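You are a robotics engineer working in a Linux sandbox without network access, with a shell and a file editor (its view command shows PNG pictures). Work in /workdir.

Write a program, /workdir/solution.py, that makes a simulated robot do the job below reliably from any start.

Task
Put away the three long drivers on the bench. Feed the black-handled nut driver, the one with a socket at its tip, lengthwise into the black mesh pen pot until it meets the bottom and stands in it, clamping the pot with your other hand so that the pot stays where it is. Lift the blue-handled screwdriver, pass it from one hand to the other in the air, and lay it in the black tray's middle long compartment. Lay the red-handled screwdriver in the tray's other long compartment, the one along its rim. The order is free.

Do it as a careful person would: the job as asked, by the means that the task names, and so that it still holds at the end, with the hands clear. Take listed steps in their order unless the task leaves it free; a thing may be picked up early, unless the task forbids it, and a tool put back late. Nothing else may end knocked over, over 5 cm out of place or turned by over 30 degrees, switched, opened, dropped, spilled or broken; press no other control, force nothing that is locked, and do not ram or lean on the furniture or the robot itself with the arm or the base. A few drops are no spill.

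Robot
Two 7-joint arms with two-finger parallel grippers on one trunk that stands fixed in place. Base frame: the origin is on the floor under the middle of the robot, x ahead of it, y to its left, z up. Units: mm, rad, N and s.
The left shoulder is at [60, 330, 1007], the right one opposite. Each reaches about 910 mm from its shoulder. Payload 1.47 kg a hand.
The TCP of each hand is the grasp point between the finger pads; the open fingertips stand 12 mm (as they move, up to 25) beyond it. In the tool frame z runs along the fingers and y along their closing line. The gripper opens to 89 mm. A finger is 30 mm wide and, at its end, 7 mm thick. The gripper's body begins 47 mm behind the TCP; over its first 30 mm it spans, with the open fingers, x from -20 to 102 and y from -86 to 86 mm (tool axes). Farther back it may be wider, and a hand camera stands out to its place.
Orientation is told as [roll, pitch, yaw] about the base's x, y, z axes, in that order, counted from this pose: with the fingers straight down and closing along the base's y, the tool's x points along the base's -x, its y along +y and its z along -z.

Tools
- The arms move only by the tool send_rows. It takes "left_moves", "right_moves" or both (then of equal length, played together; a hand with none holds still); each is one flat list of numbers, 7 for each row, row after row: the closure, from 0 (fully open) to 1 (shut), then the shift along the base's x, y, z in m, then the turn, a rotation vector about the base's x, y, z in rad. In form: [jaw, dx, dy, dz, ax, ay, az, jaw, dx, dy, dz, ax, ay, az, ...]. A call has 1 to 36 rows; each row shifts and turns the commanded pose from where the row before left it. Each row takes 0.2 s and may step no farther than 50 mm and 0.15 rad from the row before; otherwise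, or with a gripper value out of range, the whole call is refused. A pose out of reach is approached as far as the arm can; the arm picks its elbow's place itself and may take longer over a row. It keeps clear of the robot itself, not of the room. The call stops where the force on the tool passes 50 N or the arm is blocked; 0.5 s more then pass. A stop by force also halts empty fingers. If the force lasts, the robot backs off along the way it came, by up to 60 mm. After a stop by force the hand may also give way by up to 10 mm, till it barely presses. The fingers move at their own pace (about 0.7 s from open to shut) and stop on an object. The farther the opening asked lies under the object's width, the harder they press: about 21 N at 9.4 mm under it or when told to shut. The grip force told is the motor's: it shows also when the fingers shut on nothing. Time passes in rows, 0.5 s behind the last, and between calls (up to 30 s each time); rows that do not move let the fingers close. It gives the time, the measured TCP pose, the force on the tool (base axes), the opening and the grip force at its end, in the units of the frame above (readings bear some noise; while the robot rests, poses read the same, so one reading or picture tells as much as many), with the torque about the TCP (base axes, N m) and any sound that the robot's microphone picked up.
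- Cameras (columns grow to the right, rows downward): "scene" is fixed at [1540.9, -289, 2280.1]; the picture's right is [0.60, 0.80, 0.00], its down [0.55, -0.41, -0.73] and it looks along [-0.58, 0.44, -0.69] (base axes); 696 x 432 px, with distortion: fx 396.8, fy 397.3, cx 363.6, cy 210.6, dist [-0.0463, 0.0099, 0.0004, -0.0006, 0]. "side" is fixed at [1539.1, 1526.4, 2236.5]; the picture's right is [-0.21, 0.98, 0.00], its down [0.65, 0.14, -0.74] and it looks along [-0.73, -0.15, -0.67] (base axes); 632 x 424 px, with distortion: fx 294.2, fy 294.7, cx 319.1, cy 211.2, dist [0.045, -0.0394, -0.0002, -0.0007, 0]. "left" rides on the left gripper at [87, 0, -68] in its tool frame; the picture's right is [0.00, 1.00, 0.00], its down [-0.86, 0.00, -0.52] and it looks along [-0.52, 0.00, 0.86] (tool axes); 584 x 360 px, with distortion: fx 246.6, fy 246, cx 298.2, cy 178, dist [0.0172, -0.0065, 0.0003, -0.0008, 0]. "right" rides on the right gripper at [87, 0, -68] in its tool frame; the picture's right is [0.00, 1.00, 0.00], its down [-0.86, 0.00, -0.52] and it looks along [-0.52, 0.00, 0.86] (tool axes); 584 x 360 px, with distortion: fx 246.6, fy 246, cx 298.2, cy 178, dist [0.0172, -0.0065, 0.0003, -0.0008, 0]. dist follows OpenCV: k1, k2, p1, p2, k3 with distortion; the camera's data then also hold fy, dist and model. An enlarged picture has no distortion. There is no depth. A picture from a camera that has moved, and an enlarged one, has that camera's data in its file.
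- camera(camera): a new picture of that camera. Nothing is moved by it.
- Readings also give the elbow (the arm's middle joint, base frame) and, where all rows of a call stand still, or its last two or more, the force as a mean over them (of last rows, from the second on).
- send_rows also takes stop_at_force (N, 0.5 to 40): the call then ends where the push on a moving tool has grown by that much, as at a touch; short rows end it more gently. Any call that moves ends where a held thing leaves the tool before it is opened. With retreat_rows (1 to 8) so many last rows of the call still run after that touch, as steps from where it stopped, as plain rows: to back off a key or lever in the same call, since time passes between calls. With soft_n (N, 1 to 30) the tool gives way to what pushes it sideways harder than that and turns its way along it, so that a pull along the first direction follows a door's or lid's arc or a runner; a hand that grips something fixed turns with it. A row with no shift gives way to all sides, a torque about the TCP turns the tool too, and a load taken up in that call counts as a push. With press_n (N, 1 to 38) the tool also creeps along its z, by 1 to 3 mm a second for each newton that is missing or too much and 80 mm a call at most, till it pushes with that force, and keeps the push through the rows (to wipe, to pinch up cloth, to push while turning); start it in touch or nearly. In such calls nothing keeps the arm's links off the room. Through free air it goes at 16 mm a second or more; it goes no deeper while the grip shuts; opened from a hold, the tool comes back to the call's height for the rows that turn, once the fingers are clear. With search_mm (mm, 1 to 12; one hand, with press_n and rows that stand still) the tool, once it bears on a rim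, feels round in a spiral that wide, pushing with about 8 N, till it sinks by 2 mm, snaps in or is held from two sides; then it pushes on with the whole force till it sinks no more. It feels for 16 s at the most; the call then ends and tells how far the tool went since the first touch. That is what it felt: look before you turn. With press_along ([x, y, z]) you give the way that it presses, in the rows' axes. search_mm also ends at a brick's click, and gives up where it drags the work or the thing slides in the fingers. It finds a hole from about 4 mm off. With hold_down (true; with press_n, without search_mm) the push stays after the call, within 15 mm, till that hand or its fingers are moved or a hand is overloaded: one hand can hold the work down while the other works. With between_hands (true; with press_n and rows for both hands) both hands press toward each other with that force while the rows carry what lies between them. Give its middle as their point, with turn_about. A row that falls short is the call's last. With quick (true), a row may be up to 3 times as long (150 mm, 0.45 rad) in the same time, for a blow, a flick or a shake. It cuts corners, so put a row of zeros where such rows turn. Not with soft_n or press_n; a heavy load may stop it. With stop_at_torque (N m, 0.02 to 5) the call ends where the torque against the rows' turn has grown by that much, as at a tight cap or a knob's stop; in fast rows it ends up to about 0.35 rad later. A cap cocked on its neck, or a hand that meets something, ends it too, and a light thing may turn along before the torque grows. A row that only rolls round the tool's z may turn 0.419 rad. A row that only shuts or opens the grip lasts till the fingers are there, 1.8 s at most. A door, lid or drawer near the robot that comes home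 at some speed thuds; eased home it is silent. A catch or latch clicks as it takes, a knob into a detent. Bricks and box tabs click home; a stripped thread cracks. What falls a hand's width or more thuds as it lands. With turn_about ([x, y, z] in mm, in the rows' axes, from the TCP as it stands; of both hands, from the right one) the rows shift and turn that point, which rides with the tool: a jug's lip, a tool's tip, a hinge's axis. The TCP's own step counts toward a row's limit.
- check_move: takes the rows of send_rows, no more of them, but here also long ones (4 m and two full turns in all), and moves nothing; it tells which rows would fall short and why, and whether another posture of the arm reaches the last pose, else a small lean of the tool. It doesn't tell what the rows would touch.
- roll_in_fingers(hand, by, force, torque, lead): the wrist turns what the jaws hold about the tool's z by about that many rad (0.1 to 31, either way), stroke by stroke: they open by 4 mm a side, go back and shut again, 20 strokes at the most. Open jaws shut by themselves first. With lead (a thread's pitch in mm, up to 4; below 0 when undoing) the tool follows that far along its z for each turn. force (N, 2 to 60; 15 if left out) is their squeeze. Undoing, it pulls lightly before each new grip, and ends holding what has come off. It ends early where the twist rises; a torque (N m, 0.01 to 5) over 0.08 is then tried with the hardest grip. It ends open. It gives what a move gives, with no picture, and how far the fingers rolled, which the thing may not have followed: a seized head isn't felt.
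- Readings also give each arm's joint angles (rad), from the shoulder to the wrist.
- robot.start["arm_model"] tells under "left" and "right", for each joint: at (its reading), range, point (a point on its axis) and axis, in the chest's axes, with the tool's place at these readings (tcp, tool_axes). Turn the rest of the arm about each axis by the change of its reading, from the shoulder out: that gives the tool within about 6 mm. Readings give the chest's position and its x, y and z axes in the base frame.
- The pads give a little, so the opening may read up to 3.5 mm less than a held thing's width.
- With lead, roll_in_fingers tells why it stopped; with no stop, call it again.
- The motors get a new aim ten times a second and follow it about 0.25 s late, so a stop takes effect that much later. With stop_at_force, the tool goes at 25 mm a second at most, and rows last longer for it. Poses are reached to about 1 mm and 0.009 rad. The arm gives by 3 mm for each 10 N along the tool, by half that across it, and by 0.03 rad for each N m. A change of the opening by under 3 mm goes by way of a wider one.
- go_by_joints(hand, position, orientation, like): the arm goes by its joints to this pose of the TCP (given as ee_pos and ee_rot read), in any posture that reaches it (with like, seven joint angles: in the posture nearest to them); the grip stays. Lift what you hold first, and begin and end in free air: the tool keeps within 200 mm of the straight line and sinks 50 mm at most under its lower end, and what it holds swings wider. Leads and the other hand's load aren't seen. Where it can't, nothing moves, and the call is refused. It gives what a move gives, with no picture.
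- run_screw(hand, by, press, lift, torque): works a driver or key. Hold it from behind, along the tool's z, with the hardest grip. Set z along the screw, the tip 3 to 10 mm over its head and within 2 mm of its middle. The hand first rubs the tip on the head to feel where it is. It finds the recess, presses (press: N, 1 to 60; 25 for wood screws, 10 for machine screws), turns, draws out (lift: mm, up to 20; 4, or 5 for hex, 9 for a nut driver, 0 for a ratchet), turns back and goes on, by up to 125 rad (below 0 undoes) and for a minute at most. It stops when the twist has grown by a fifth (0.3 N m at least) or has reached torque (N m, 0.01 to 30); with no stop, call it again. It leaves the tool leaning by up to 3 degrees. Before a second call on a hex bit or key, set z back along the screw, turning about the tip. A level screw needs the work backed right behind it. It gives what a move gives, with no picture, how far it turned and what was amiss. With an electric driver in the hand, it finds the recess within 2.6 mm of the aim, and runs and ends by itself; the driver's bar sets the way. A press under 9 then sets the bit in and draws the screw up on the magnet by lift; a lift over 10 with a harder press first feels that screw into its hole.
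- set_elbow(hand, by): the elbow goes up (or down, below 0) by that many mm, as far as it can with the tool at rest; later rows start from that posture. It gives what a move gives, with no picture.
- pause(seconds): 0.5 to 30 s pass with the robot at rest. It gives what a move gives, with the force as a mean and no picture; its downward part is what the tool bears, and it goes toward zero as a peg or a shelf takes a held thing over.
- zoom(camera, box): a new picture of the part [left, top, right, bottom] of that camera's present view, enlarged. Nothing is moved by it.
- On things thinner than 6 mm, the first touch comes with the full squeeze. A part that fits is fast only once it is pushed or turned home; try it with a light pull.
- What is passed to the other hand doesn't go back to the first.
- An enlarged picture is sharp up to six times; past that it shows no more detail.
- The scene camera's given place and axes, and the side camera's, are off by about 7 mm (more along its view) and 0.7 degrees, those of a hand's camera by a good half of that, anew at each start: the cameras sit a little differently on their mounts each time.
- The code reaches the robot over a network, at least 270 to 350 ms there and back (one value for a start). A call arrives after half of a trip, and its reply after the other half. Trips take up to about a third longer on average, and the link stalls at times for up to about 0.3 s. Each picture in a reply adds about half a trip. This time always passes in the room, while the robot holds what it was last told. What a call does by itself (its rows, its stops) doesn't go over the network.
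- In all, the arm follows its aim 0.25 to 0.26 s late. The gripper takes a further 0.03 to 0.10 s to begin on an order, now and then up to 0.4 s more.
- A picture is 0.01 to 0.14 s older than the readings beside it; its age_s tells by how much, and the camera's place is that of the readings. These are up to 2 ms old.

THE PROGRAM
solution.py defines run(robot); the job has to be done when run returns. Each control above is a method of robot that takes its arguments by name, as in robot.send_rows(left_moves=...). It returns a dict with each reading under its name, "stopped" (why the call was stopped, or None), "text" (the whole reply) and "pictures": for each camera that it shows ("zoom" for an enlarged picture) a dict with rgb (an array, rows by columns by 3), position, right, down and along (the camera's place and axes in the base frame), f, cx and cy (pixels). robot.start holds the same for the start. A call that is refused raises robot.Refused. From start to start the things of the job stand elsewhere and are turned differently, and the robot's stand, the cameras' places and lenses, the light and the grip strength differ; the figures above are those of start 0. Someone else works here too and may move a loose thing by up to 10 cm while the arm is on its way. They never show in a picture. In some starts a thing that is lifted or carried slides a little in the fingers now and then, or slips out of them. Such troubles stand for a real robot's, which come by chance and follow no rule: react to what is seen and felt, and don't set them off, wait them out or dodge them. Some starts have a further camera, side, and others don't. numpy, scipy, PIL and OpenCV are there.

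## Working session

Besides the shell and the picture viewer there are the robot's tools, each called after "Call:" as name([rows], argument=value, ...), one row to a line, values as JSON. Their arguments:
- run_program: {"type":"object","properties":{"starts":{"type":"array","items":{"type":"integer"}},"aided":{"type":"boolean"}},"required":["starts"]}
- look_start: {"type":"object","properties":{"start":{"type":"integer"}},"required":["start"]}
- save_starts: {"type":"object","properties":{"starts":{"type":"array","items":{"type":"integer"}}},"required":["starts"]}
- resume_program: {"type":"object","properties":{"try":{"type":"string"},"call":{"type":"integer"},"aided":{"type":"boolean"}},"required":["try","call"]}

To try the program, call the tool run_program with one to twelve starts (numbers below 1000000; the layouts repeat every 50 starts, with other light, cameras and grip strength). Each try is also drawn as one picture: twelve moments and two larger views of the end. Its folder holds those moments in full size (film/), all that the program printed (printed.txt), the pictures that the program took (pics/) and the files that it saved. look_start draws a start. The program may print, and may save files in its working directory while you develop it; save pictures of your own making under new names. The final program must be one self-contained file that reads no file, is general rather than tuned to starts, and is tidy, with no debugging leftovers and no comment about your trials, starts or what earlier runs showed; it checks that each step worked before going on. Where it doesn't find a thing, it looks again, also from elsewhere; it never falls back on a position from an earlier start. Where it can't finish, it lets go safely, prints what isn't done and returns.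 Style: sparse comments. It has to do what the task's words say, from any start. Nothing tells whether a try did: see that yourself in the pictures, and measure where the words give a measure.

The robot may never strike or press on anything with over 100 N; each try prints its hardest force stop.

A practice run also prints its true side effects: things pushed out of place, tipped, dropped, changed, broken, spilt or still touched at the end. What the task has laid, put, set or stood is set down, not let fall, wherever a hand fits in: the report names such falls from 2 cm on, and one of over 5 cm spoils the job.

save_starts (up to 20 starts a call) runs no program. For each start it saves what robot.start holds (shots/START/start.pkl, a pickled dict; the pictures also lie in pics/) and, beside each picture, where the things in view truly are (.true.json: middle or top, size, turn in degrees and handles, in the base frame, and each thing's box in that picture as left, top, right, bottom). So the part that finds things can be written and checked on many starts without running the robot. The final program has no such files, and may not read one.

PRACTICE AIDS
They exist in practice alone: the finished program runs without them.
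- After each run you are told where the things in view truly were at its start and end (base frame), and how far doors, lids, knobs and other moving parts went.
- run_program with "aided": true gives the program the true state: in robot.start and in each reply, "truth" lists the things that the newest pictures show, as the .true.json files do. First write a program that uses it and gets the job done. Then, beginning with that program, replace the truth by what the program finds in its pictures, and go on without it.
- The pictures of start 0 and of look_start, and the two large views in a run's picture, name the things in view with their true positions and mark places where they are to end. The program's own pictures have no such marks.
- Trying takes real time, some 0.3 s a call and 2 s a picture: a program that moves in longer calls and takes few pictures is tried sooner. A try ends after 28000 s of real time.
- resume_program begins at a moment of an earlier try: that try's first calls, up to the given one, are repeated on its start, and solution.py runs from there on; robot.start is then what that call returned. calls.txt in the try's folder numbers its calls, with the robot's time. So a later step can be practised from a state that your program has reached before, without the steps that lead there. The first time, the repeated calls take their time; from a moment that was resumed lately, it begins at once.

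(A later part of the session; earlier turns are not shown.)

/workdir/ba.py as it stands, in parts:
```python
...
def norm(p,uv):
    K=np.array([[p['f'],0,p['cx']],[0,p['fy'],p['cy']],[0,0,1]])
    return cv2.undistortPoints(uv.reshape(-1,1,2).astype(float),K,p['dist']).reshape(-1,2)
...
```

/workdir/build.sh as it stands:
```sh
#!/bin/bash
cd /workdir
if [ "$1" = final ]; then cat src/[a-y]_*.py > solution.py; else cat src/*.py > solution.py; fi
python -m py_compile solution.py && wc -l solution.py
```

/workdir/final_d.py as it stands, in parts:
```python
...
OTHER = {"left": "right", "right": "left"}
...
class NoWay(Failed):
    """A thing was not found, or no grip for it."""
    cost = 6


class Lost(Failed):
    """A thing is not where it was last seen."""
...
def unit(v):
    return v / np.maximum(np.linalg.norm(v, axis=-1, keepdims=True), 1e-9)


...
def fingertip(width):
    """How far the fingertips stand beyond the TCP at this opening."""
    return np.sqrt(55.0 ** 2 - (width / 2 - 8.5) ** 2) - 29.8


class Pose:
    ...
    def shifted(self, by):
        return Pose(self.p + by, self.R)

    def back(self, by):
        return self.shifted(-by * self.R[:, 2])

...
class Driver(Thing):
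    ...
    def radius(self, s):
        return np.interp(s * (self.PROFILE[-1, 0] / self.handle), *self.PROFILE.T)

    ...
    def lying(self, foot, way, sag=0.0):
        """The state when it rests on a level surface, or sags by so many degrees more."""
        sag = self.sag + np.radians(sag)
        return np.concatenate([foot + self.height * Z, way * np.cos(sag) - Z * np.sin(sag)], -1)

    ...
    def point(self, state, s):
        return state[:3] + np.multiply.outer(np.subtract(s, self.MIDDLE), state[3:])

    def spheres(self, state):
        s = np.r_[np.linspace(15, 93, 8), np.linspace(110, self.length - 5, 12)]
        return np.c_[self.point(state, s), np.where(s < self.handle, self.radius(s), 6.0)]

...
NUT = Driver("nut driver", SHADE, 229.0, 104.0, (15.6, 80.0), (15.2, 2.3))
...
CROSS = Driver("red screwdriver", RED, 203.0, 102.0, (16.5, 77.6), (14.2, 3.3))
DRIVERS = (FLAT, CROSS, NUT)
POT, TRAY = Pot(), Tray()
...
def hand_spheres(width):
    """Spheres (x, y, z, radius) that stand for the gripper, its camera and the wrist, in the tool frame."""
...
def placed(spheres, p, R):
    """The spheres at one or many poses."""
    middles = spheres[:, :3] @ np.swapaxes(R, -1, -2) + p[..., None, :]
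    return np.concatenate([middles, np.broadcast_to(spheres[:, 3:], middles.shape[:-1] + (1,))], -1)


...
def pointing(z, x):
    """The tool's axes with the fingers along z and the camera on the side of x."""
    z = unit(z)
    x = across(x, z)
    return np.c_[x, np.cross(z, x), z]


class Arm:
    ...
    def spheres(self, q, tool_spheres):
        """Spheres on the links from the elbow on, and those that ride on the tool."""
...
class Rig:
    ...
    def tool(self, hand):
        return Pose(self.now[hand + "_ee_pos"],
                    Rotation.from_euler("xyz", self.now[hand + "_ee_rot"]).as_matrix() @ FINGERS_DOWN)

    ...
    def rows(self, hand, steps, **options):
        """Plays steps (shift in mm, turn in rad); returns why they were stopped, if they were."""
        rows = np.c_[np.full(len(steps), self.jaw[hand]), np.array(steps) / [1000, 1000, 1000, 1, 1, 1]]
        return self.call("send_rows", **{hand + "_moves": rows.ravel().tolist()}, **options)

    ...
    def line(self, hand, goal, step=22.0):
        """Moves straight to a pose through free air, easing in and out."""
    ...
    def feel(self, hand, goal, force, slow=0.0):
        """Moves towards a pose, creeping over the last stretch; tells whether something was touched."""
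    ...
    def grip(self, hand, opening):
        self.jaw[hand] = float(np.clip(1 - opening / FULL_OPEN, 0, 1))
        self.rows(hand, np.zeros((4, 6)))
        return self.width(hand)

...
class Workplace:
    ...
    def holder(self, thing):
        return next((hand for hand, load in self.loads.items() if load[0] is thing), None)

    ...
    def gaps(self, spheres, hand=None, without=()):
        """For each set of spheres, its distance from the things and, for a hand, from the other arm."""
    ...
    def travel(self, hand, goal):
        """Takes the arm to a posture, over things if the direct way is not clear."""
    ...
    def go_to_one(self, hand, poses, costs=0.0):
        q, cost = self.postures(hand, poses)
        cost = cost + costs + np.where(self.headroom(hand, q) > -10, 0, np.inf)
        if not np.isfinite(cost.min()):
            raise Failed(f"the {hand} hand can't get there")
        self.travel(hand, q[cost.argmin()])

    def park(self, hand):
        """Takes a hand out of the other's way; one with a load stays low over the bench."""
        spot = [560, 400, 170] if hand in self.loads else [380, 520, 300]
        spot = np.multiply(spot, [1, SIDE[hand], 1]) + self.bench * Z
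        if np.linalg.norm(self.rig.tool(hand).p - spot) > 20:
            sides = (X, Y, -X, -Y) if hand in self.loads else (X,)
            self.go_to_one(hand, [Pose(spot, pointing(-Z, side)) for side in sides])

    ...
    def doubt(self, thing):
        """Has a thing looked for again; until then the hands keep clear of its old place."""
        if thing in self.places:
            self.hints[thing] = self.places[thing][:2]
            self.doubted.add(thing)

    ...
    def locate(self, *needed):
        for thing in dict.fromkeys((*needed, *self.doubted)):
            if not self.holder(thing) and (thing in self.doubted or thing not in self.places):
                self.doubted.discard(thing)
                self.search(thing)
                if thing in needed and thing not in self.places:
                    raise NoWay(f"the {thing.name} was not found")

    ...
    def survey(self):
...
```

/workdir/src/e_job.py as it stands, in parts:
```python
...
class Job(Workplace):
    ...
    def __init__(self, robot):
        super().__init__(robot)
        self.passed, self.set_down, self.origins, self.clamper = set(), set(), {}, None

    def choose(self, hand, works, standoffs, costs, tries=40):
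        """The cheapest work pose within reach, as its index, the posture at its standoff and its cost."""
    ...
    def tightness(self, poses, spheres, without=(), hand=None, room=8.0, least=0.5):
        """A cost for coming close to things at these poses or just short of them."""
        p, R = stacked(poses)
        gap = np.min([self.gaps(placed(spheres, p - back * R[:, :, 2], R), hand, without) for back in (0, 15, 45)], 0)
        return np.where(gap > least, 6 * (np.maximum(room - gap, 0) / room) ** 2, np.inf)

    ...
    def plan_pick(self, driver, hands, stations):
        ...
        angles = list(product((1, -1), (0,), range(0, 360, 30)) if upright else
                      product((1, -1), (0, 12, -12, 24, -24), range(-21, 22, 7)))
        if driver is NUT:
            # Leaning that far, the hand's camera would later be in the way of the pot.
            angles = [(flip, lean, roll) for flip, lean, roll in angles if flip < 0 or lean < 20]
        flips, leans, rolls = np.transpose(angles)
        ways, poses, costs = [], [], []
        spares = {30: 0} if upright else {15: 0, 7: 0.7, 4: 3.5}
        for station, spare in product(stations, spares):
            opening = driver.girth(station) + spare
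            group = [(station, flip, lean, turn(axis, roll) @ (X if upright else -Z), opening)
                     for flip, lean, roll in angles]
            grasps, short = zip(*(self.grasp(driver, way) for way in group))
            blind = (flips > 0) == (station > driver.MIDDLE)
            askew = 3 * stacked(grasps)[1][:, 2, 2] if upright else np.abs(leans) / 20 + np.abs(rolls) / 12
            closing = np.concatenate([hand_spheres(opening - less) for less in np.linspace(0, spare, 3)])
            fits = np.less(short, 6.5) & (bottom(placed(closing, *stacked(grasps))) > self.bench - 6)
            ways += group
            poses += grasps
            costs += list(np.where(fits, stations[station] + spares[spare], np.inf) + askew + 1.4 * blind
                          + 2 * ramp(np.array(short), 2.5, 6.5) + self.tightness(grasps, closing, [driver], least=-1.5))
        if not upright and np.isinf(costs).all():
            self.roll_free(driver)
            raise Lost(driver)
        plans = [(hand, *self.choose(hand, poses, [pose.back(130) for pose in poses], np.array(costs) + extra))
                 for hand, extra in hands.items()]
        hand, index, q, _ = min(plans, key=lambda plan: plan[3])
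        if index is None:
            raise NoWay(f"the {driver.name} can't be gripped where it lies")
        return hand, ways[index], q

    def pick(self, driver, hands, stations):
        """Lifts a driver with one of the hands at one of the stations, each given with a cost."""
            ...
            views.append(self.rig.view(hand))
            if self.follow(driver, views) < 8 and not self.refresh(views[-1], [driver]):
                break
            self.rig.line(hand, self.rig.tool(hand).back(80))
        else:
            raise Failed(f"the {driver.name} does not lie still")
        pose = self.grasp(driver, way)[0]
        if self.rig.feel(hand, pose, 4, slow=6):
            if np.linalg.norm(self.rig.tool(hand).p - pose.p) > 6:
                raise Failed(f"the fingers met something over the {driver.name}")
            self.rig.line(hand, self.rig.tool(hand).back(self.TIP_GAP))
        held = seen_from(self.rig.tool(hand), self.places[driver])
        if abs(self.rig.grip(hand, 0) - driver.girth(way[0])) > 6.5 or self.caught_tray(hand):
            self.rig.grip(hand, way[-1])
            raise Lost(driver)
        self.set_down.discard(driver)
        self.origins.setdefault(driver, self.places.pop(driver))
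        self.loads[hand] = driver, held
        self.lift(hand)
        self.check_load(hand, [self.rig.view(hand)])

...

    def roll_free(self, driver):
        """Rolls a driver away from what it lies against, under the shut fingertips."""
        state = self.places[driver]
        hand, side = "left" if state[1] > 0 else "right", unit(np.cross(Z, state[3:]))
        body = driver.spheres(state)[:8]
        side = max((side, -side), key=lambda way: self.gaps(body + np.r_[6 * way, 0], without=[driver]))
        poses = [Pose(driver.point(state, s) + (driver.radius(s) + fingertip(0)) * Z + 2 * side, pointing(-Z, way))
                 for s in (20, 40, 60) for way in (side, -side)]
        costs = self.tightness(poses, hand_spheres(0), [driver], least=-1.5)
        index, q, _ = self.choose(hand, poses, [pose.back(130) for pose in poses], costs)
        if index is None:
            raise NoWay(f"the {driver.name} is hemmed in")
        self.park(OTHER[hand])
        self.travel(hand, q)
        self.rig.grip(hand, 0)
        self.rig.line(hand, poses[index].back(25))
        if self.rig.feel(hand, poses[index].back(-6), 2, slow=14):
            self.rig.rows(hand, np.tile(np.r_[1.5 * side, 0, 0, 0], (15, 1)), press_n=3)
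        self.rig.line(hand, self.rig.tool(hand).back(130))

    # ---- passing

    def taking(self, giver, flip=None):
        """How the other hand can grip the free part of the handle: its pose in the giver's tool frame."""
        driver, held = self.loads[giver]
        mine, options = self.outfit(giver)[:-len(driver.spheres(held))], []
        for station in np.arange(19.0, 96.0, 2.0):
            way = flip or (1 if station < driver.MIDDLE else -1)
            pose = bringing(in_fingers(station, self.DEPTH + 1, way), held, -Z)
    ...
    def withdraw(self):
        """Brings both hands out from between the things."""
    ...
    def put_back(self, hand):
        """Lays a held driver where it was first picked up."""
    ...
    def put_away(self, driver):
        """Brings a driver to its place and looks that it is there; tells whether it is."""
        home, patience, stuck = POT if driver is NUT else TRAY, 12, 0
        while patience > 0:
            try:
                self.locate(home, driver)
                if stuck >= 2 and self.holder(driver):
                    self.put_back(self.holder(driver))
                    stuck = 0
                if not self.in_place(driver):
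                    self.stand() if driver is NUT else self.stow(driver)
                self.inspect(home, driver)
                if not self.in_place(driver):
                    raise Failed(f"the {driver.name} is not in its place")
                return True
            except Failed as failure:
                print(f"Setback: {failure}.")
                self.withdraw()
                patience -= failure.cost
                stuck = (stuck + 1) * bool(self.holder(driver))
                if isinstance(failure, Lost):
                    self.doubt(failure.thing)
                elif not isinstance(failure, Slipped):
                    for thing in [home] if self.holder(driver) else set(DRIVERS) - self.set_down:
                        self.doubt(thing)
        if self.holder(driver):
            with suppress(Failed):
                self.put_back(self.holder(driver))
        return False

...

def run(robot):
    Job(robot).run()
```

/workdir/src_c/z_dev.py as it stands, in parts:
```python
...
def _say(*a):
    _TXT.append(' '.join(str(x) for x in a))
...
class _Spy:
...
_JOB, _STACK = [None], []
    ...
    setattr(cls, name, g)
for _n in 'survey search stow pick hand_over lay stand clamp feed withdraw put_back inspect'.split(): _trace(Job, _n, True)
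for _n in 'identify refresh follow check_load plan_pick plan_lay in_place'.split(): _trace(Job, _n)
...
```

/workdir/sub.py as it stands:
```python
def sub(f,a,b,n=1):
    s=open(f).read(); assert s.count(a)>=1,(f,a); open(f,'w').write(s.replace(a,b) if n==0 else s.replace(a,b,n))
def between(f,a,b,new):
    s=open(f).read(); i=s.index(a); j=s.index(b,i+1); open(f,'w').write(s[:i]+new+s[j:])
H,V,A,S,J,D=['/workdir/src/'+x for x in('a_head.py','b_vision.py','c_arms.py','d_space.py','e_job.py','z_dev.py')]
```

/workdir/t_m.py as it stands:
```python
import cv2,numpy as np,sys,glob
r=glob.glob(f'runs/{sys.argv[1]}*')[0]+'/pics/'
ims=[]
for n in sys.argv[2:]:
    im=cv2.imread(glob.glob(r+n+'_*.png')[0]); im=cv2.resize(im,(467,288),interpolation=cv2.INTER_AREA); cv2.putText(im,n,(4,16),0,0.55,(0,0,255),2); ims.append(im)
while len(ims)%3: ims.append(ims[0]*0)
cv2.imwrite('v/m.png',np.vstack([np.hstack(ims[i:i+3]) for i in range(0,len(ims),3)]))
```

View /workdir/v/m.png

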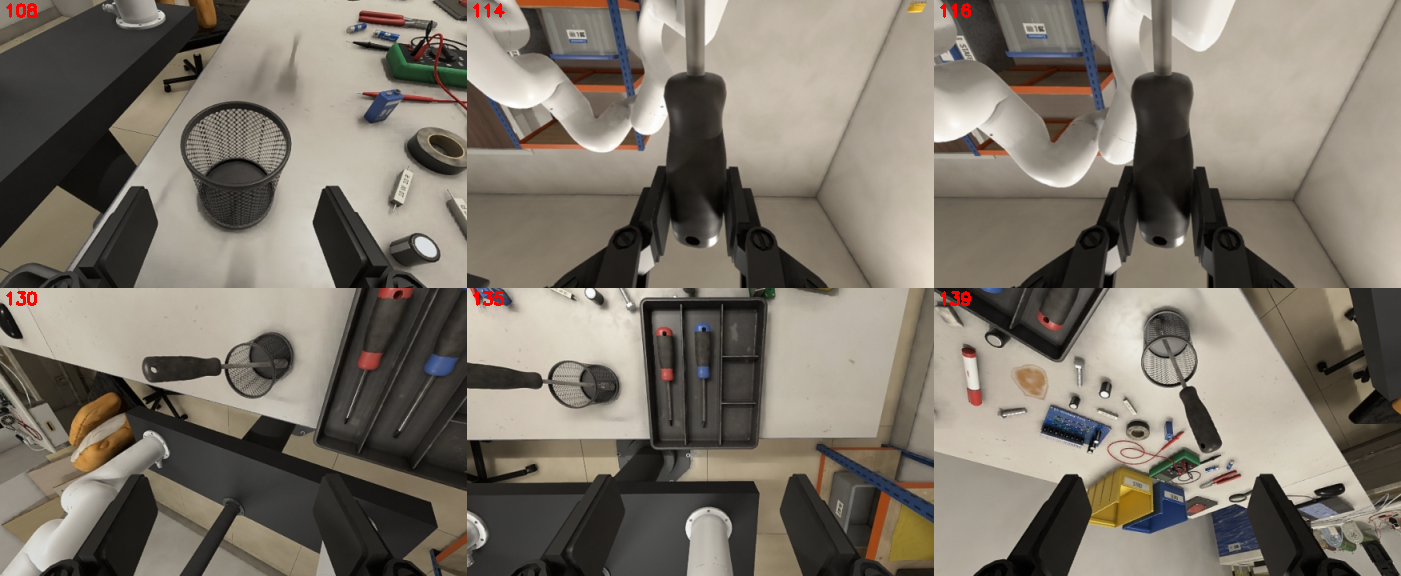

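```bash
cd /workdir && python - <<'E'
from sub import *
sub(J,'''        self.passed, self.set_down, self.origins, self.clamper = set(), set(), {}, None
''','''        self.passed, self.set_down, self.origins, self.clamper = set(), set(), {}, None
        self.blocked = []
''')
sub(J,'''        for station, spare in product(stations, spares):
''','''        free = [station for station in stations if all(abs(station - other) > 25 for other in self.blocked)]
        for station, spare in product(free, spares):
''')
sub(J,'''        if not upright and np.isinf(costs).all():
            self.roll_free(driver)
            raise Lost(driver)
''','''        if np.isinf(costs).all():
            self.blocked.clear()
            if not upright:
                self.roll_free(driver)
                raise Lost(driver)
''')
sub(J,'''            if np.linalg.norm(self.rig.tool(hand).p - pose.p) > 6:
''','''            if np.linalg.norm(self.rig.tool(hand).p - pose.p) > 6:
                self.blocked.append(way[0])
''')
sub(J,'''        self.set_down.discard(driver)
''','''        self.blocked.clear()
        self.set_down.discard(driver)
''')
between(J,'    def roll_free','    # ---- passing','''    def roll_free(self, driver):
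        """Rolls a driver under the shut fingertips, away from a thing beside it or else towards the clear strip."""
        state = self.places[driver]
        hand, side = "left" if state[1] > 0 else "right", unit(np.cross(Z, state[3:]))
        body, inward = driver.spheres(state)[:8], np.sign(self.places.get(TRAY, state)[0] - state[0])
        side = max((side, -side), key=lambda way: inward * way[0]
                   + min(self.gaps(body + np.r_[6 * way, 0], without=[driver]), 25))
        ways = list(product((20, 40, 60), (-10, -4, 2), (1, -1)))
        poses = [Pose(driver.point(state, s) + (driver.radius(s) + fingertip(0)) * Z + ahead * side,
                      pointing(-Z, flip * side)) for s, ahead, flip in ways]
        strokes = [20 - 2 * ahead for _, ahead, _ in ways]
        ends = [pose.shifted(stroke * side) for pose, stroke in zip(poses, strokes)]
        costs = sum(self.tightness(some, hand_spheres(0), [driver], room=4, least=-1.5) for some in (poses, ends))
        index, q, _ = self.choose(hand, poses, [pose.back(130) for pose in poses], costs - np.divide(strokes, 8))
        if index is None:
            raise NoWay(f"the {driver.name} is hemmed in")
        self.park(OTHER[hand])
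        self.travel(hand, q)
        self.rig.grip(hand, 0)
        self.rig.line(hand, poses[index].back(25))
        if self.rig.feel(hand, poses[index].back(-6), 2, slow=14):
            self.rig.rows(hand, np.tile(np.r_[1.5 * side, 0, 0, 0], (int(strokes[index] / 1.5), 1)), press_n=3)
        self.rig.line(hand, self.rig.tool(hand).back(130))

''')
sub(J,'''        home, patience, stuck = POT if driver is NUT else TRAY, 12, 0
''','''        home, patience, stuck = POT if driver is NUT else TRAY, 18, 0
        self.blocked.clear()
''')
sub(H,'''no grip for it."""
    cost = 6''','''no grip for it."""
    cost = 9''')
sub(D,'''def run(robot):
    spy = _Spy(robot)
    job = _JOB[0] = Job(spy)
    try: job.run()
''','''_SCENE = 'wall'
def _stage(j):
    j.survey(); j.locate(TRAY, POT, *DRIVERS); tr = j.places[TRAY]; rng = j.rig.robot.rng
    if _SCENE == 'wall':
        d, hand, push = CROSS, 'right', -Y
        flip = rng.choice([1, -1]); pot = j.places[POT]
        x = tr[0] + (rng.uniform(-30, 10) if flip < 0 else rng.uniform(-90, -50))
        goal = d.lying(np.array([x, tr[1] + 120 + 38, j.bench]), flip * X)
    else:
        d, hand, push = NUT, 'left', X
        goal = d.lying(np.array([tr[0] + 95, tr[1] + 320 + 121 + 19 + rng.uniform(-30, 8), j.bench]), Y)
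    for _ in range(8):
        try:
            j.locate(d)
            if not j.holder(d): j.pick(d, {hand: 0}, {j.NECK: 0, j.BARREL: 3})
            j.origins[d] = goal; j.put_back(hand); del j.origins[d]
            break
        except Failed as e:
            print('stage', e); j.withdraw(); j.doubt(d)
    for s, far in ((40, 16), (150, 4), (40, 16)) if _SCENE == 'wall' else ((80, 16),):
        p = d.point(goal, s); p[2] = j.bench + 3 + fingertip(0)
        pose = Pose(p - push * (far + 16), pointing(-Z, X if _SCENE == 'wall' else Y))
        if j.gaps(placed(hand_spheres(0), pose.p, pose.R), without=[d]) < 2: print('stage: no room'); continue
        j.go_to_one(hand, [pose.back(130)]); j.rig.grip(hand, 0); j.rig.line(hand, pose)
        j.rig.feel(hand, pose.shifted(push * (9 + (26 if _SCENE == 'wall' else 36))), 1.2, slow=30)
        j.rig.line(hand, j.rig.tool(hand).shifted(-3 * push)); j.rig.line(hand, j.rig.tool(hand).back(130))
    j.doubt(d); print('staged', _SCENE, j.rig.robot.n); _say('STAGED')
    print('done' if j.put_away(d) else 'FAILED')
def run(robot):
    spy = _Spy(robot)
    job = _JOB[0] = Job(spy)
    try: _stage(job) if _SCENE else job.run()
''')
sub(D,"put_back inspect'","put_back inspect roll_free'")
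E
./build.sh
```

```text
1740 solution.py
```

Call:
run_program(starts=[47,1,3,4,46,5], aided=true)

```text
start 47: the program ran to its end; ended at 119 s after 53 calls; force stops 0; side effects: none; picture: runs/040_start47/film.png
truly, at the start (base frame, mm): pen pot middle [495.0, -37.0, 799.0], turned -24.0 degrees; nut driver middle [515.0, 237.0, 765.0], turned 88.0 degrees; instrument stand middle [24.0, 2220.0, 1025.0], turned 0.0 degrees; flat screwdriver middle [448.0, 474.0, 765.0], turned -11.0 degrees; tool tray top [450.0, -266.0, 754.0], turned 0.0 degrees; cross screwdriver middle [369.0, -23.0, 765.0], turned 114.0 degrees; tool tray top [450.0, -193.0, 754.0], turned 0.0 degrees; block battery middle [610.0, 125.0, 774.0], turned 30.0 degrees; red test prod middle [642.0, 179.0, 756.0], turned 9.0 degrees; 10 ohm cement resistor middle [620.0, 10.0, 755.0], turned 65.0 degrees; insulating tape middle [675.0, 75.0, 759.0], turned 0.0 degrees; tool tray middle [450.0, -270.0, 767.0], turned 0.0 degrees; tall capacitor middle [608.0, -60.0, 765.0], turned -90.0 degrees; green multimeter dial middle [725.0, 278.0, 787.0], turned to -90.0 degrees (shut -90.0, open 90.0); black test prod middle [642.0, 350.0, 756.0], turned -5.0 degrees; 47 ohm cement resistor middle [675.0, -15.0, 755.0], turned 100.0 degrees
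truly, at the end (base frame, mm): pen pot middle [495.0, -37.0, 799.0], turned -24.0 degrees; nut driver middle [515.0, 237.0, 765.0], turned 88.0 degrees; instrument stand middle [24.0, 2220.0, 1025.0], turned 0.0 degrees; flat screwdriver middle [448.0, 474.0, 765.0], turned -11.0 degrees; tool tray top [450.0, -265.0, 754.0], turned 0.0 degrees; cross screwdriver middle [450.0, -190.0, 769.0], turned -179.0 degrees; tool tray top [450.0, -192.0, 754.0], turned 0.0 degrees; tool tray middle [450.0, -269.0, 767.0], turned 0.0 degrees; aa battery middle [611.0, 434.0, 757.0], turned 40.0 degrees; bolt middle [600.0, -190.0, 759.0], turned 96.0 degrees; aa battery middle [671.0, 406.0, 757.0], turned -20.0 degrees; wide capacitor middle [630.0, -240.0, 763.0], turned -10.0 degrees; pliers middle [710.0, 497.0, 758.0], turned -8.0 degrees; black test prod middle [642.0, 350.0, 756.0], turned -5.0 degrees; spare rectifier board middle [650.0, -378.0, 770.0], turned 12.0 degrees; worn eraser middle [649.0, -300.0, 755.0], turned 40.0 degrees
truly, parts that move: green multimeter dial turns from -90 (shut) to 90 (open) degrees: -90 at the start, -90 to -90 on the way, -90 at the end
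stage: no room
stage: no room
stage: no room
staged wall 21
done

start 1: the program ran to its end; ended at 78 s after 34 calls; force stops 0; side effects: none; picture: runs/040_start1/film.png
truly, at the start (base frame, mm): pen pot middle [443.0, -91.0, 799.0], turned -69.0 degrees; nut driver middle [530.0, 220.0, 765.0], turned 90.0 degrees; instrument stand middle [24.0, 2170.0, 1025.0], turned 0.0 degrees; flat screwdriver middle [391.0, 326.0, 765.0], turned -38.0 degrees; tool tray top [450.0, -316.0, 754.0], turned 0.0 degrees; cross screwdriver middle [336.0, -55.0, 765.0], turned 93.0 degrees; tool tray top [450.0, -243.0, 754.0], turned 0.0 degrees; tool tray middle [450.0, -320.0, 767.0], turned 0.0 degrees; bolt middle [600.0, -240.0, 759.0], turned 96.0 degrees; bolt middle [615.0, -165.0, 759.0], turned 25.0 degrees; wide capacitor middle [630.0, -290.0, 763.0], turned -10.0 degrees; tall capacitor middle [608.0, -110.0, 765.0], turned -90.0 degrees; block battery middle [610.0, 75.0, 774.0], turned 30.0 degrees; worn eraser middle [649.0, -350.0, 755.0], turned 40.0 degrees; spare rectifier board middle [650.0, -428.0, 770.0], turned 12.0 degrees; slim capacitor middle [685.0, -140.0, 762.0], turned -50.0 degrees
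truly, at the end (base frame, mm): pen pot middle [443.0, -91.0, 799.0], turned -69.0 degrees; nut driver middle [530.0, 220.0, 765.0], turned 90.0 degrees; instrument stand middle [24.0, 2170.0, 1025.0], turned 0.0 degrees; flat screwdriver middle [391.0, 326.0, 765.0], turned -38.0 degrees; tool tray top [450.0, -316.0, 754.0], turned 0.0 degrees; cross screwdriver middle [455.0, -241.0, 769.0], turned 0.0 degrees; tool tray top [450.0, -243.0, 754.0], turned 0.0 degrees; tool tray middle [450.0, -320.0, 767.0], turned 0.0 degrees; aa battery middle [611.0, 384.0, 757.0], turned 40.0 degrees; bolt middle [600.0, -240.0, 759.0], turned 96.0 degrees; wide capacitor middle [630.0, -290.0, 763.0], turned -10.0 degrees; pliers middle [710.0, 447.0, 758.0], turned -8.0 degrees; aa battery middle [671.0, 356.0, 757.0], turned -20.0 degrees; spare rectifier board middle [650.0, -428.0, 770.0], turned 12.0 degrees; worn eraser middle [649.0, -350.0, 755.0], turned 40.0 degrees; bolt middle [615.0, -165.0, 759.0], turned 25.0 degrees
stage the right hand can't get there
stage the right hand can't get there
stage the right hand can't get there
stage the right hand can't get there
stage the right hand can't get there
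stage the right hand can't get there
stage the right hand can't get there
stage the right hand can't get there
stage: no room
stage: no room
stage: no room
staged wall 22
done

start 3: the program ran to its end; ended at 152 s after 67 calls; force stops 0; side effects: none; picture: runs/040_start3/film.png
truly, at the start (base frame, mm): pen pot middle [528.0, -32.0, 799.0], turned 29.0 degrees; nut driver middle [580.0, 220.0, 765.0], turned 90.0 degrees; instrument stand middle [74.0, 2170.0, 1025.0], turned 0.0 degrees; flat screwdriver middle [401.0, 423.0, 765.0], turned -81.0 degrees; tool tray top [500.0, -316.0, 754.0], turned 0.0 degrees; cross screwdriver middle [400.0, -69.0, 765.0], turned -106.0 degrees; tool tray top [500.0, -243.0, 754.0], turned 0.0 degrees; tool tray middle [500.0, -320.0, 767.0], turned 0.0 degrees; bolt middle [650.0, -240.0, 759.0], turned 96.0 degrees; wide capacitor middle [680.0, -290.0, 763.0], turned -10.0 degrees; bolt middle [665.0, -165.0, 759.0], turned 25.0 degrees; tall capacitor middle [658.0, -110.0, 765.0], turned -90.0 degrees; worn eraser middle [699.0, -350.0, 755.0], turned 40.0 degrees; spare rectifier board middle [700.0, -428.0, 770.0], turned 12.0 degrees
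truly, at the end (base frame, mm): pen pot middle [528.0, -32.0, 799.0], turned 29.0 degrees; nut driver middle [580.0, 220.0, 765.0], turned 90.0 degrees; instrument stand middle [74.0, 2170.0, 1025.0], turned 0.0 degrees; flat screwdriver middle [401.0, 423.0, 765.0], turned -81.0 degrees; tool tray top [500.0, -316.0, 754.0], turned 0.0 degrees; cross screwdriver middle [499.0, -241.0, 769.0], turned -180.0 degrees; tool tray top [499.0, -243.0, 754.0], turned 0.0 degrees; tool tray middle [500.0, -320.0, 767.0], turned 0.0 degrees; bolt middle [650.0, -240.0, 759.0], turned 96.0 degrees; aa battery middle [661.0, 384.0, 757.0], turned 40.0 degrees; wide capacitor middle [680.0, -290.0, 763.0], turned -10.0 degrees; spare rectifier board middle [700.0, -428.0, 770.0], turned 12.0 degrees; worn eraser middle [699.0, -350.0, 755.0], turned 40.0 degrees; bolt middle [665.0, -165.0, 759.0], turned 25.0 degrees
staged wall 39
done

start 4: the program ran to its end; ended at 232 s after 103 calls; force stops 0; side effects: none; picture: runs/040_start4/film.png
truly, at the start (base frame, mm): pen pot middle [521.0, -28.0, 799.0], turned 71.0 degrees; nut driver middle [580.0, 220.0, 765.0], turned 90.0 degrees; instrument stand middle [74.0, 2170.0, 1025.0], turned 0.0 degrees; flat screwdriver middle [445.0, 360.0, 765.0], turned -155.0 degrees; tool tray top [500.0, -316.0, 754.0], turned 0.0 degrees; cross screwdriver middle [398.0, 99.0, 765.0], turned 81.0 degrees; tool tray top [500.0, -243.0, 754.0], turned 0.0 degrees; tool tray middle [500.0, -320.0, 767.0], turned 0.0 degrees; bolt middle [650.0, -240.0, 759.0], turned 96.0 degrees; wide capacitor middle [680.0, -290.0, 763.0], turned -10.0 degrees; bolt middle [665.0, -165.0, 759.0], turned 25.0 degrees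; tall capacitor middle [658.0, -110.0, 765.0], turned -90.0 degrees; block battery middle [660.0, 75.0, 774.0], turned 30.0 degrees; worn eraser middle [699.0, -350.0, 755.0], turned 40.0 degrees; spare rectifier board middle [700.0, -428.0, 770.0], turned 12.0 degrees
truly, at the end (base frame, mm): pen pot middle [521.0, -28.0, 799.0], turned 71.0 degrees; nut driver middle [580.0, 220.0, 765.0], turned 90.0 degrees; instrument stand middle [74.0, 2170.0, 1025.0], turned 0.0 degrees; flat screwdriver middle [445.0, 360.0, 765.0], turned -155.0 degrees; tool tray top [502.0, -319.0, 754.0], turned 0.0 degrees; cross screwdriver middle [497.0, -243.0, 769.0], turned 0.0 degrees; tool tray top [501.0, -246.0, 754.0], turned 0.0 degrees; tool tray middle [502.0, -323.0, 767.0], turned 0.0 degrees; bolt middle [652.0, -240.0, 759.0], turned 96.0 degrees; aa battery middle [661.0, 384.0, 757.0], turned 40.0 degrees; wide capacitor middle [680.0, -290.0, 763.0], turned -10.0 degrees; spare rectifier board middle [700.0, -428.0, 770.0], turned 12.0 degrees; worn eraser middle [699.0, -350.0, 755.0], turned 40.0 degrees
truly, parts that move: green multimeter dial turns from -90 (shut) to 90 (open) degrees: -90 at the start, -90 to -90 on the way, -90 at the end
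staged wall 39
Setback: the red screwdriver is not where it was.
Setback: the red screwdriver is not where it was.
done

start 46: the program ran to its end; ended at 117 s after 52 calls; force stops 0; side effects: none; picture: runs/040_start46/film.png
truly, at the start (base frame, mm): pen pot middle [466.0, -38.0, 799.0], turned 71.0 degrees; nut driver middle [530.0, 270.0, 765.0], turned 90.0 degrees; instrument stand middle [24.0, 2220.0, 1025.0], turned 0.0 degrees; flat screwdriver middle [394.0, 306.0, 765.0], turned 179.0 degrees; tool tray top [450.0, -266.0, 754.0], turned 0.0 degrees; cross screwdriver middle [357.0, 171.0, 765.0], turned -114.0 degrees; tool tray top [450.0, -193.0, 754.0], turned 0.0 degrees; block battery middle [610.0, 125.0, 774.0], turned 30.0 degrees; red test prod middle [642.0, 179.0, 756.0], turned 9.0 degrees; 10 ohm cement resistor middle [620.0, 10.0, 755.0], turned 65.0 degrees; insulating tape middle [675.0, 75.0, 759.0], turned 0.0 degrees; tall capacitor middle [608.0, -60.0, 765.0], turned -90.0 degrees; 47 ohm cement resistor middle [675.0, -15.0, 755.0], turned 100.0 degrees; green multimeter dial middle [725.0, 278.0, 787.0], turned to -90.0 degrees (shut -90.0, open 90.0); black test prod middle [642.0, 350.0, 756.0], turned -5.0 degrees; tool tray middle [450.0, -270.0, 767.0], turned 0.0 degrees
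truly, at the end (base frame, mm): pen pot middle [466.0, -36.0, 799.0], turned 70.0 degrees; nut driver middle [530.0, 270.0, 765.0], turned 90.0 degrees; instrument stand middle [24.0, 2220.0, 1025.0], turned 0.0 degrees; flat screwdriver middle [394.0, 306.0, 765.0], turned 179.0 degrees; tool tray top [450.0, -267.0, 754.0], turned 0.0 degrees; cross screwdriver middle [451.0, -195.0, 769.0], turned -180.0 degrees; tool tray top [450.0, -194.0, 754.0], turned 0.0 degrees; tool tray middle [450.0, -271.0, 767.0], turned 0.0 degrees; aa battery middle [611.0, 434.0, 757.0], turned 40.0 degrees; bolt middle [600.0, -190.0, 759.0], turned 96.0 degrees; aa battery middle [671.0, 406.0, 757.0], turned -20.0 degrees; wide capacitor middle [630.0, -240.0, 763.0], turned -10.0 degrees; pliers middle [710.0, 497.0, 758.0], turned -8.0 degrees; black test prod middle [642.0, 350.0, 756.0], turned -5.0 degrees; spare rectifier board middle [650.0, -378.0, 770.0], turned 12.0 degrees; worn eraser middle [649.0, -300.0, 755.0], turned 40.0 degrees
truly, parts that move: green multimeter dial turns from -90 (shut) to 90 (open) degrees: -90 at the start, -90 to -90 on the way, -90 at the end
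stage: no room
stage: no room
staged wall 27
done

start 5: the program ran to its end; ended at 85 s after 29 calls; force stops 0; side effects: screwdriver is still touched; picture: runs/040_start5/film.png
truly, at the start (base frame, mm): pen pot middle [559.0, -18.0, 799.0], turned 6.0 degrees; nut driver middle [580.0, 220.0, 765.0], turned 90.0 degrees; instrument stand middle [74.0, 2170.0, 1025.0], turned 0.0 degrees; flat screwdriver middle [500.0, 220.0, 765.0], turned 90.0 degrees; tool tray top [500.0, -316.0, 754.0], turned 0.0 degrees; cross screwdriver middle [402.0, 18.0, 765.0], turned -75.0 degrees; tool tray top [500.0, -243.0, 754.0], turned 0.0 degrees; tool tray middle [500.0, -320.0, 767.0], turned 0.0 degrees; block battery middle [660.0, 75.0, 774.0], turned 30.0 degrees; red test prod middle [692.0, 129.0, 756.0], turned 9.0 degrees; 10 ohm cement resistor middle [670.0, -40.0, 755.0], turned 65.0 degrees; black test prod middle [692.0, 300.0, 756.0], turned -5.0 degrees; insulating tape middle [725.0, 25.0, 759.0], turned 0.0 degrees; bolt middle [650.0, -240.0, 759.0], turned 96.0 degrees; green multimeter dial middle [775.0, 228.0, 787.0], turned to -90.0 degrees (shut -90.0, open 90.0); aa battery middle [661.0, 384.0, 757.0], turned 40.0 degrees
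truly, at the end (base frame, mm): pen pot middle [559.0, -18.0, 799.0], turned 6.0 degrees; nut driver middle [580.0, 220.0, 765.0], turned 90.0 degrees; instrument stand middle [74.0, 2170.0, 1025.0], turned 0.0 degrees; flat screwdriver middle [500.0, 220.0, 765.0], turned 90.0 degrees; tool tray top [500.0, -317.0, 754.0], turned 0.0 degrees; cross screwdriver middle [478.0, -159.0, 765.0], turned 22.0 degrees; tool tray top [500.0, -244.0, 755.0], turned 0.0 degrees; tall capacitor middle [658.0, -110.0, 765.0], turned -90.0 degrees; bolt middle [665.0, -165.0, 759.0], turned 25.0 degrees; bolt middle [650.0, -240.0, 759.0], turned 96.0 degrees; 10 ohm cement resistor middle [670.0, -40.0, 755.0], turned 65.0 degrees; tool tray middle [500.0, -321.0, 768.0], turned 0.0 degrees; slim capacitor middle [735.0, -140.0, 762.0], turned -50.0 degrees; wide capacitor middle [680.0, -290.0, 763.0], turned -10.0 degrees; 47 ohm cement resistor middle [725.0, -65.0, 755.0], turned 100.0 degrees; block battery middle [660.0, 75.0, 774.0], turned 30.0 degrees
truly, parts that move: green multimeter dial turns from -90 (shut) to 90 (open) degrees: -90 at the start, -90 to -90 on the way, -90 at the end
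EXC Failed('the right hand did not get there (None)')
```

```bash
cd /workdir && sed -n '/STAGED/,$p' runs/040_start4/trace.txt | grep -v "^= refresh" | cut -c1-175 | head -80; echo; sed -n '/STAGED/,$p' runs/040_start3/trace.txt | grep -E "plan_pick|identify|follow" | cut -c1-175 | head; python t_m.py 040_start4 $(ls runs/040_start4/pics | grep png | cut -c1-3 | sed -n 11,19p)
```

```text
STAGED
> search(red screwdriver)
  40 send right t113 [ 410.4 -149.6  907.5] w 88.8 88.6 F [-0.1, -0.2, 0.4] g 0.1 q [ 0.3 -0.2  0.2  2.4  0.   0.9  0.4] 
  41 go_b right t114 [ 360.  -162.4 1089.6] w 88.8 88.6 F [0.0, 0.5, -0.7] g 0.0 q [ 0.4 -0.7  0.2  2.4 -0.   1.2  0.5] 
  42 camera right
= follow(red screwdriver,[View],0.66) -> 27.14 [ 424.97 -179.37  764.03    0.91    0.41   -0.06] cpu0.0
= identify(red screwdriver,[View]) -> False [ 424.97 -179.37  764.03    0.91    0.41   -0.06] cpu0.2
  43 send right t117 [ 359.7 -162.6 1090.2] w 88.8 88.6 F [0.6, 0.0, -0.2] g 0.1 q [ 0.4 -0.7  0.2  2.4 -0.   1.2  0.5] 
  44 go_b right t118 [ 427.7 -230.3 1090.1] w 88.8 88.6 F [0.5, -0.2, 0.4] g 0.0 q [ 0.2 -0.6  0.1  2.3 -0.   1.1  0.3] 
  45 camera right
= identify(red screwdriver,[View,View]) -> True [ 425.   -179.19  764.09    0.91    0.41   -0.06] cpu1.6
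= in_place(red screwdriver) -> False  cpu0.0
> stow(red screwdriver)
> pick(red screwdriver,{'right': 0},{89.0: 0, 33.0: 1, 55.0: 2, 124.0: 5})
= plan_pick(red screwdriver,{'right': 0},{89.0: 0, 33.0: 1, 55.0: 2, 124.0: 5}) -> [right,[89.00,1,0,[ 0.  0. -1.],32.67],[ 0.3   0.01  0.09  2.19 -0.    0.99 -0.03]]  cpu0.5
  46 go_b right t123 [ 466.1 -160.   907.9] w 88.8 88.6 F [0.3, -0.2, 0.3] g 0.2 q [ 0.3  0.   0.1  2.2 -0.   1.  -0. ] 
  47 send right t125 [ 466.  -160.3  908. ] w 88.8 32.9 F [-0.6, -0.7, 0.5] g 0.1 q [ 0.3  0.   0.1  2.2 -0.   1.  -0. ] 
  48 camera right
= follow(red screwdriver,[View]) -> 0.93 [ 424.38 -179.87  764.05    0.91    0.41   -0.06] cpu0.4
  49 send right t129 [ 461.2 -163.   827.4] w 88.8 32.9 F [0.2, -0.2, -0.5] g 0.1 q [ 0.3  0.1  0.1  2.3 -0.   0.8 -0. ] 
  50 camera right
= follow(red screwdriver,[View,View]) -> 0.30 [ 424.44 -179.8   764.1     0.91    0.41   -0.06] cpu0.1
  51 send right t133 [ 460.  -164.   778.3] w 88.8 32.9 F [0.9, -0.6, 0.2] g 0.0 q [ 0.3  0.3  0.1  2.3 -0.   0.6  0. ] 
  52 send right t135 [ 460.2 -164.1  778.6] w 88.8 26.9 F [0.0, -0.8, 0.5] g 27.3 q [ 0.3  0.3  0.1  2.3 -0.   0.6  0. ] 
  53 send right t136 [ 459.2 -164.6  787.5] w 88.8 26.9 F [-0.1, 0.2, -2.2] g 27.9 q [ 0.3  0.2  0.1  2.3 -0.   0.6  0. ] 
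  54 send right t138 [ 459.4 -164.7  787.6] w 88.8 26.9 F [0.2, 0.7, -2.0] g 28.3 q [ 0.3  0.2  0.1  2.3 -0.   0.6  0. ] 
  55 send right t140 [ 460.6 -164.1  778.9] w 88.8 26.9 F [-0.7, 1.1, -0.6] g 27.8 q [ 0.3  0.3  0.1  2.3 -0.   0.6  0. ] 
  56 send right t142 [ 461.2 -163.9  777.9] w 88.8 32.3 F [-0.2, 0.9, -0.8] g 0.1 q [ 0.3  0.3  0.1  2.3 -0.   0.6  0. ] 
! pick(red screwdriver,{'right': 0},{89.0: 0, 33.0: 1, 55.0: 2, 124.0: 5}) Lost('the red screwdriver is not where it was')
! stow(red screwdriver) Lost('the red screwdriver is not where it was')
> withdraw()
  57 send right t145 [ 467.1 -161.3  888.8] w 88.8 32.3 F [0.2, -0.2, -0.6] g 0.1 q [ 0.3  0.1  0.1  2.2 -0.   1.  -0. ] 
> search(red screwdriver)
  58 send right t147 [ 467.1 -161.3  888.5] w 88.8 88.8 F [0.5, -0.5, 0.0] g 0.1 q [ 0.3  0.1  0.1  2.2 -0.   1.  -0. ] 
  59 go_b right t149 [ 361.  -179.8 1175.9] w 88.8 88.8 F [0.2, 0.2, -0.6] g 0.1 q [ 0.3 -0.6  0.2  2.1 -0.   1.4  0.4] 
  60 camera right
= identify(red screwdriver,[View]) -> False [ 424.44 -179.8   764.1     0.91    0.41   -0.06] cpu0.2
  61 send right t151 [ 361.  -179.7 1176. ] w 88.8 88.8 F [-0.1, -0.5, -1.0] g 0.0 q [ 0.3 -0.6  0.2  2.1 -0.   1.4  0.4] 
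  62 go_b right t153 [ 427.  -230.1 1089.8] w 88.8 88.8 F [0.3, -0.5, -0.8] g 0.0 q [ 0.2 -0.6  0.1  2.3 -0.   1.1  0.3] 
  63 camera right
= identify(red screwdriver,[View,View]) -> True [ 425.13 -177.98  764.07    0.91    0.41   -0.06] cpu2.0
= in_place(red screwdriver) -> False  cpu0.0
> stow(red screwdriver)
> pick(red screwdriver,{'right': 0},{89.0: 0, 33.0: 1, 55.0: 2, 124.0: 5})
= plan_pick(red screwdriver,{'right': 0},{89.0: 0, 33.0: 1, 55.0: 2, 124.0: 5}) -> [right,[89.00,1,0,[ 0.  0. -1.],32.67],[ 0.31  0.02  0.09  2.19 -0.    0.99 -0.02]]  cpu0.5
  64 go_b right t158 [ 466.5 -159.7  907.3] w 88.8 88.8 F [0.2, -0.3, 0.4] g 0.1 q [ 0.3  0.   0.1  2.2  0.   1.  -0. ] 
  65 send right t160 [ 466.5 -159.9  907.5] w 88.8 32.8 F [0.4, -0.2, -0.6] g 0.2 q [ 0.3  0.   0.1  2.2  0.   1.  -0. ] 
  66 camera right
= follow(red screwdriver,[View]) -> 1.17 [ 424.62 -179.02  764.08    0.91    0.41   -0.06] cpu0.0
  67 send right t163 [ 463.1 -161.7  827.5] w 88.8 32.8 F [0.9, -0.7, 0.2] g 0.2 q [ 0.3  0.1  0.1  2.3 -0.   0.8  0. ] 
  68 camera right
= follow(red screwdriver,[View,View]) -> 0.21 [ 424.52 -179.07  764.22    0.91    0.4    -0.06] cpu0.1
  69 send right t167 [ 458.3 -163.4  778.7] w 88.8 32.8 F [-0.1, -0.1, 0.2] g 0.1 q [ 0.3  0.2  0.1  2.3 -0.1  0.6  0. ] 
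  70 send right t169 [ 457.9 -163.7  779. ] w 88.8 28.2 F [-0.4, -0.2, -0.2] g 27.9 q [ 0.3  0.2  0.1  2.3 -0.1  0.6  0. ] 
  71 send right t171 [ 458.1 -163.2  787.8] w 88.8 28.2 F [1.2, 0.2, -2.5] g 27.8 q [ 0.3  0.2  0.1  2.3 -0.   0.6  0. ] 
  72 send right t173 [ 458.  -163.2  787.8] w 88.8 28.2 F [-0.9, 0.6, -1.8] g 27.4 q [ 0.3  0.2  0.1  2.3 -0.   0.7  0. ] 
  73 send right t174 [ 457.8 -163.7  780.2] w 88.8 28.2 F [-0.8, -0.5, 0.2] g 28.2 q [ 0.3  0.2  0.1  2.3 -0.   0.6  0. ] 
  74 send right t176 [ 457.9 -163.6  780.2] w 88.8 32.9 F [0.1, 0.3, -0.4] g 0.0 q [ 0.3  0.2  0.1  2.3 -0.   0.6  0. ] 
! pick(red screwdriver,{'right': 0},{89.0: 0, 33.0: 1, 55.0: 2, 124.0: 5}) Lost('the red screwdriver is not where it was')
! stow(red screwdriver) Lost('the red screwdriver is not where it was')
> withdraw()
  75 send right t179 [ 463.  -161.9  889.3] w 88.8 32.9 F [-0.5, -0.6, -0.3] g 0.1 q [ 0.3  0.   0.1  2.2 -0.   0.9 -0. ] 
> search(red screwdriver)
  76 send right t181 [ 463.  -161.9  889.1] w 88.8 88.3 F [-0.5, 0.8, 0.3] g 0.0 q [ 0.3  0.   0.1  2.2 -0.   0.9 -0. ] 
  77 go_b right t183 [ 361.  -179.5 1176.5] w 88.8 88.3 F [-0.1, 0.4, -0.5] g 0.0 q [ 0.3 -0.6  0.2  2.1 -0.   1.4  0.5] 
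  78 camera right
= identify(red screwdriver,[View]) -> True [ 423.83 -175.99  764.04    0.91    0.4    -0.06] cpu0.2
= in_place(red screwdriver) -> False  cpu0.0
> stow(red screwdriver)
> pick(red screwdriver,{'right': 0},{89.0: 0, 33.0: 1, 55.0: 2, 124.0: 5})
= plan_pick(red screwdriver,{'right': 0},{89.0: 0, 33.0: 1, 55.0: 2, 124.0: 5}) -> [right,[89.00,1,0,[ 0.  0. -1.],40.67],[ 0.31  0.01  0.09  2.19 -0.    0.99 -0.01]]  cpu0.5
  79 go_b right t186 [ 465.2 -157.9  907.5] w 88.8 88.3 F [-0.2, 0.0, 0.5] g 0.1 q [ 0.3  0.   0.1  2.2 -0.   1.  -0. ] 
  80 send right t188 [ 465.  -157.6  907.7] w 88.8 40.8 F [-1.0, 1.0, -0.1] g 0.1 q [ 0.3  0.   0.1  2.2 -0.   1.  -0. ] 
  81 camera right
= follow(red screwdriver,[View]) -> 1.05 [ 423.02 -176.59  764.08    0.92    0.4    -0.06] cpu0.0
  82 send right t192 [ 461.  -160.2  827.6] w 88.8 40.8 F [-0.5, -0.5, -0.6] g 0.1 q [ 0.3  0.1  0.1  2.3 -0.   0.8  0. ] 
  83 camera right
= follow(red screwdriver,[View,View]) -> 0.19 [ 422.89 -176.7   764.15    0.92    0.4    -0.06] cpu0.1
  84 send right t196 [ 457.1 -161.2  779.6] w 88.8 40.8 F [1.0, 0.0, 0.2] g 0.1 q [ 0.3  0.2  0.1  2.3 -0.   0.6  0. ] 
  85 send right t198 [ 457.4 -161.4  780. ] w 88.8 27.5 F [-0.2, -0.5, 1.0] g 27.8 q [ 0.3  0.2  0.1  2.3 -0.   0.6  0. ] 

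= follow(red screwdriver,[View],0.66) -> 24.43 [ 470.56 -178.29  764.01   -0.94    0.34   -0.06] cpu0.0
= identify(red screwdriver,[View]) -> True [ 470.56 -178.3   764.02   -0.94    0.34   -0.06] cpu0.2
= plan_pick(red screwdriver,{'right': 0},{89.0: 0, 33.0: 1, 55.0: 2, 124.0: 5}) -> [right,[89.00,-1,0,[ 0.  0. -1.],32.67],[ 0.33 -0.17  0.11  2.41 -0.03  0.86  0.81]]  cpu0.5
= follow(red screwdriver,[View]) -> 0.53 [ 470.36 -178.76  764.13   -0.94    0.34   -0.06] cpu0.3
= follow(red screwdriver,[View,View]) -> 0.58 [ 470.12 -178.75  764.6    -0.94    0.34   -0.05] cpu0.4
= follow(tray,[View]) -> 1.32 [ 499.76 -319.4   750.3     0.  ] cpu0.0
= follow(red screwdriver,[View],0.27) -> 3.11 [ 549.46 -239.43  768.     -1.      0.     -0.06] cpu0.0Traceback (most recent call last):
  File "/workdir/t_m.py", line 5, in <module>
    im=cv2.imread(glob.glob(r+n+'_*.png')[0]); im=cv2.resize(im,(467,288),interpolation=cv2.INTER_AREA); cv2.putText(im,n,(4,16),0,0.55,(0,0,255),2); ims.append(im)
                  ~~~~~~~~~~~~~~~~~~~~~~~^^^
IndexError: list index out of range
```

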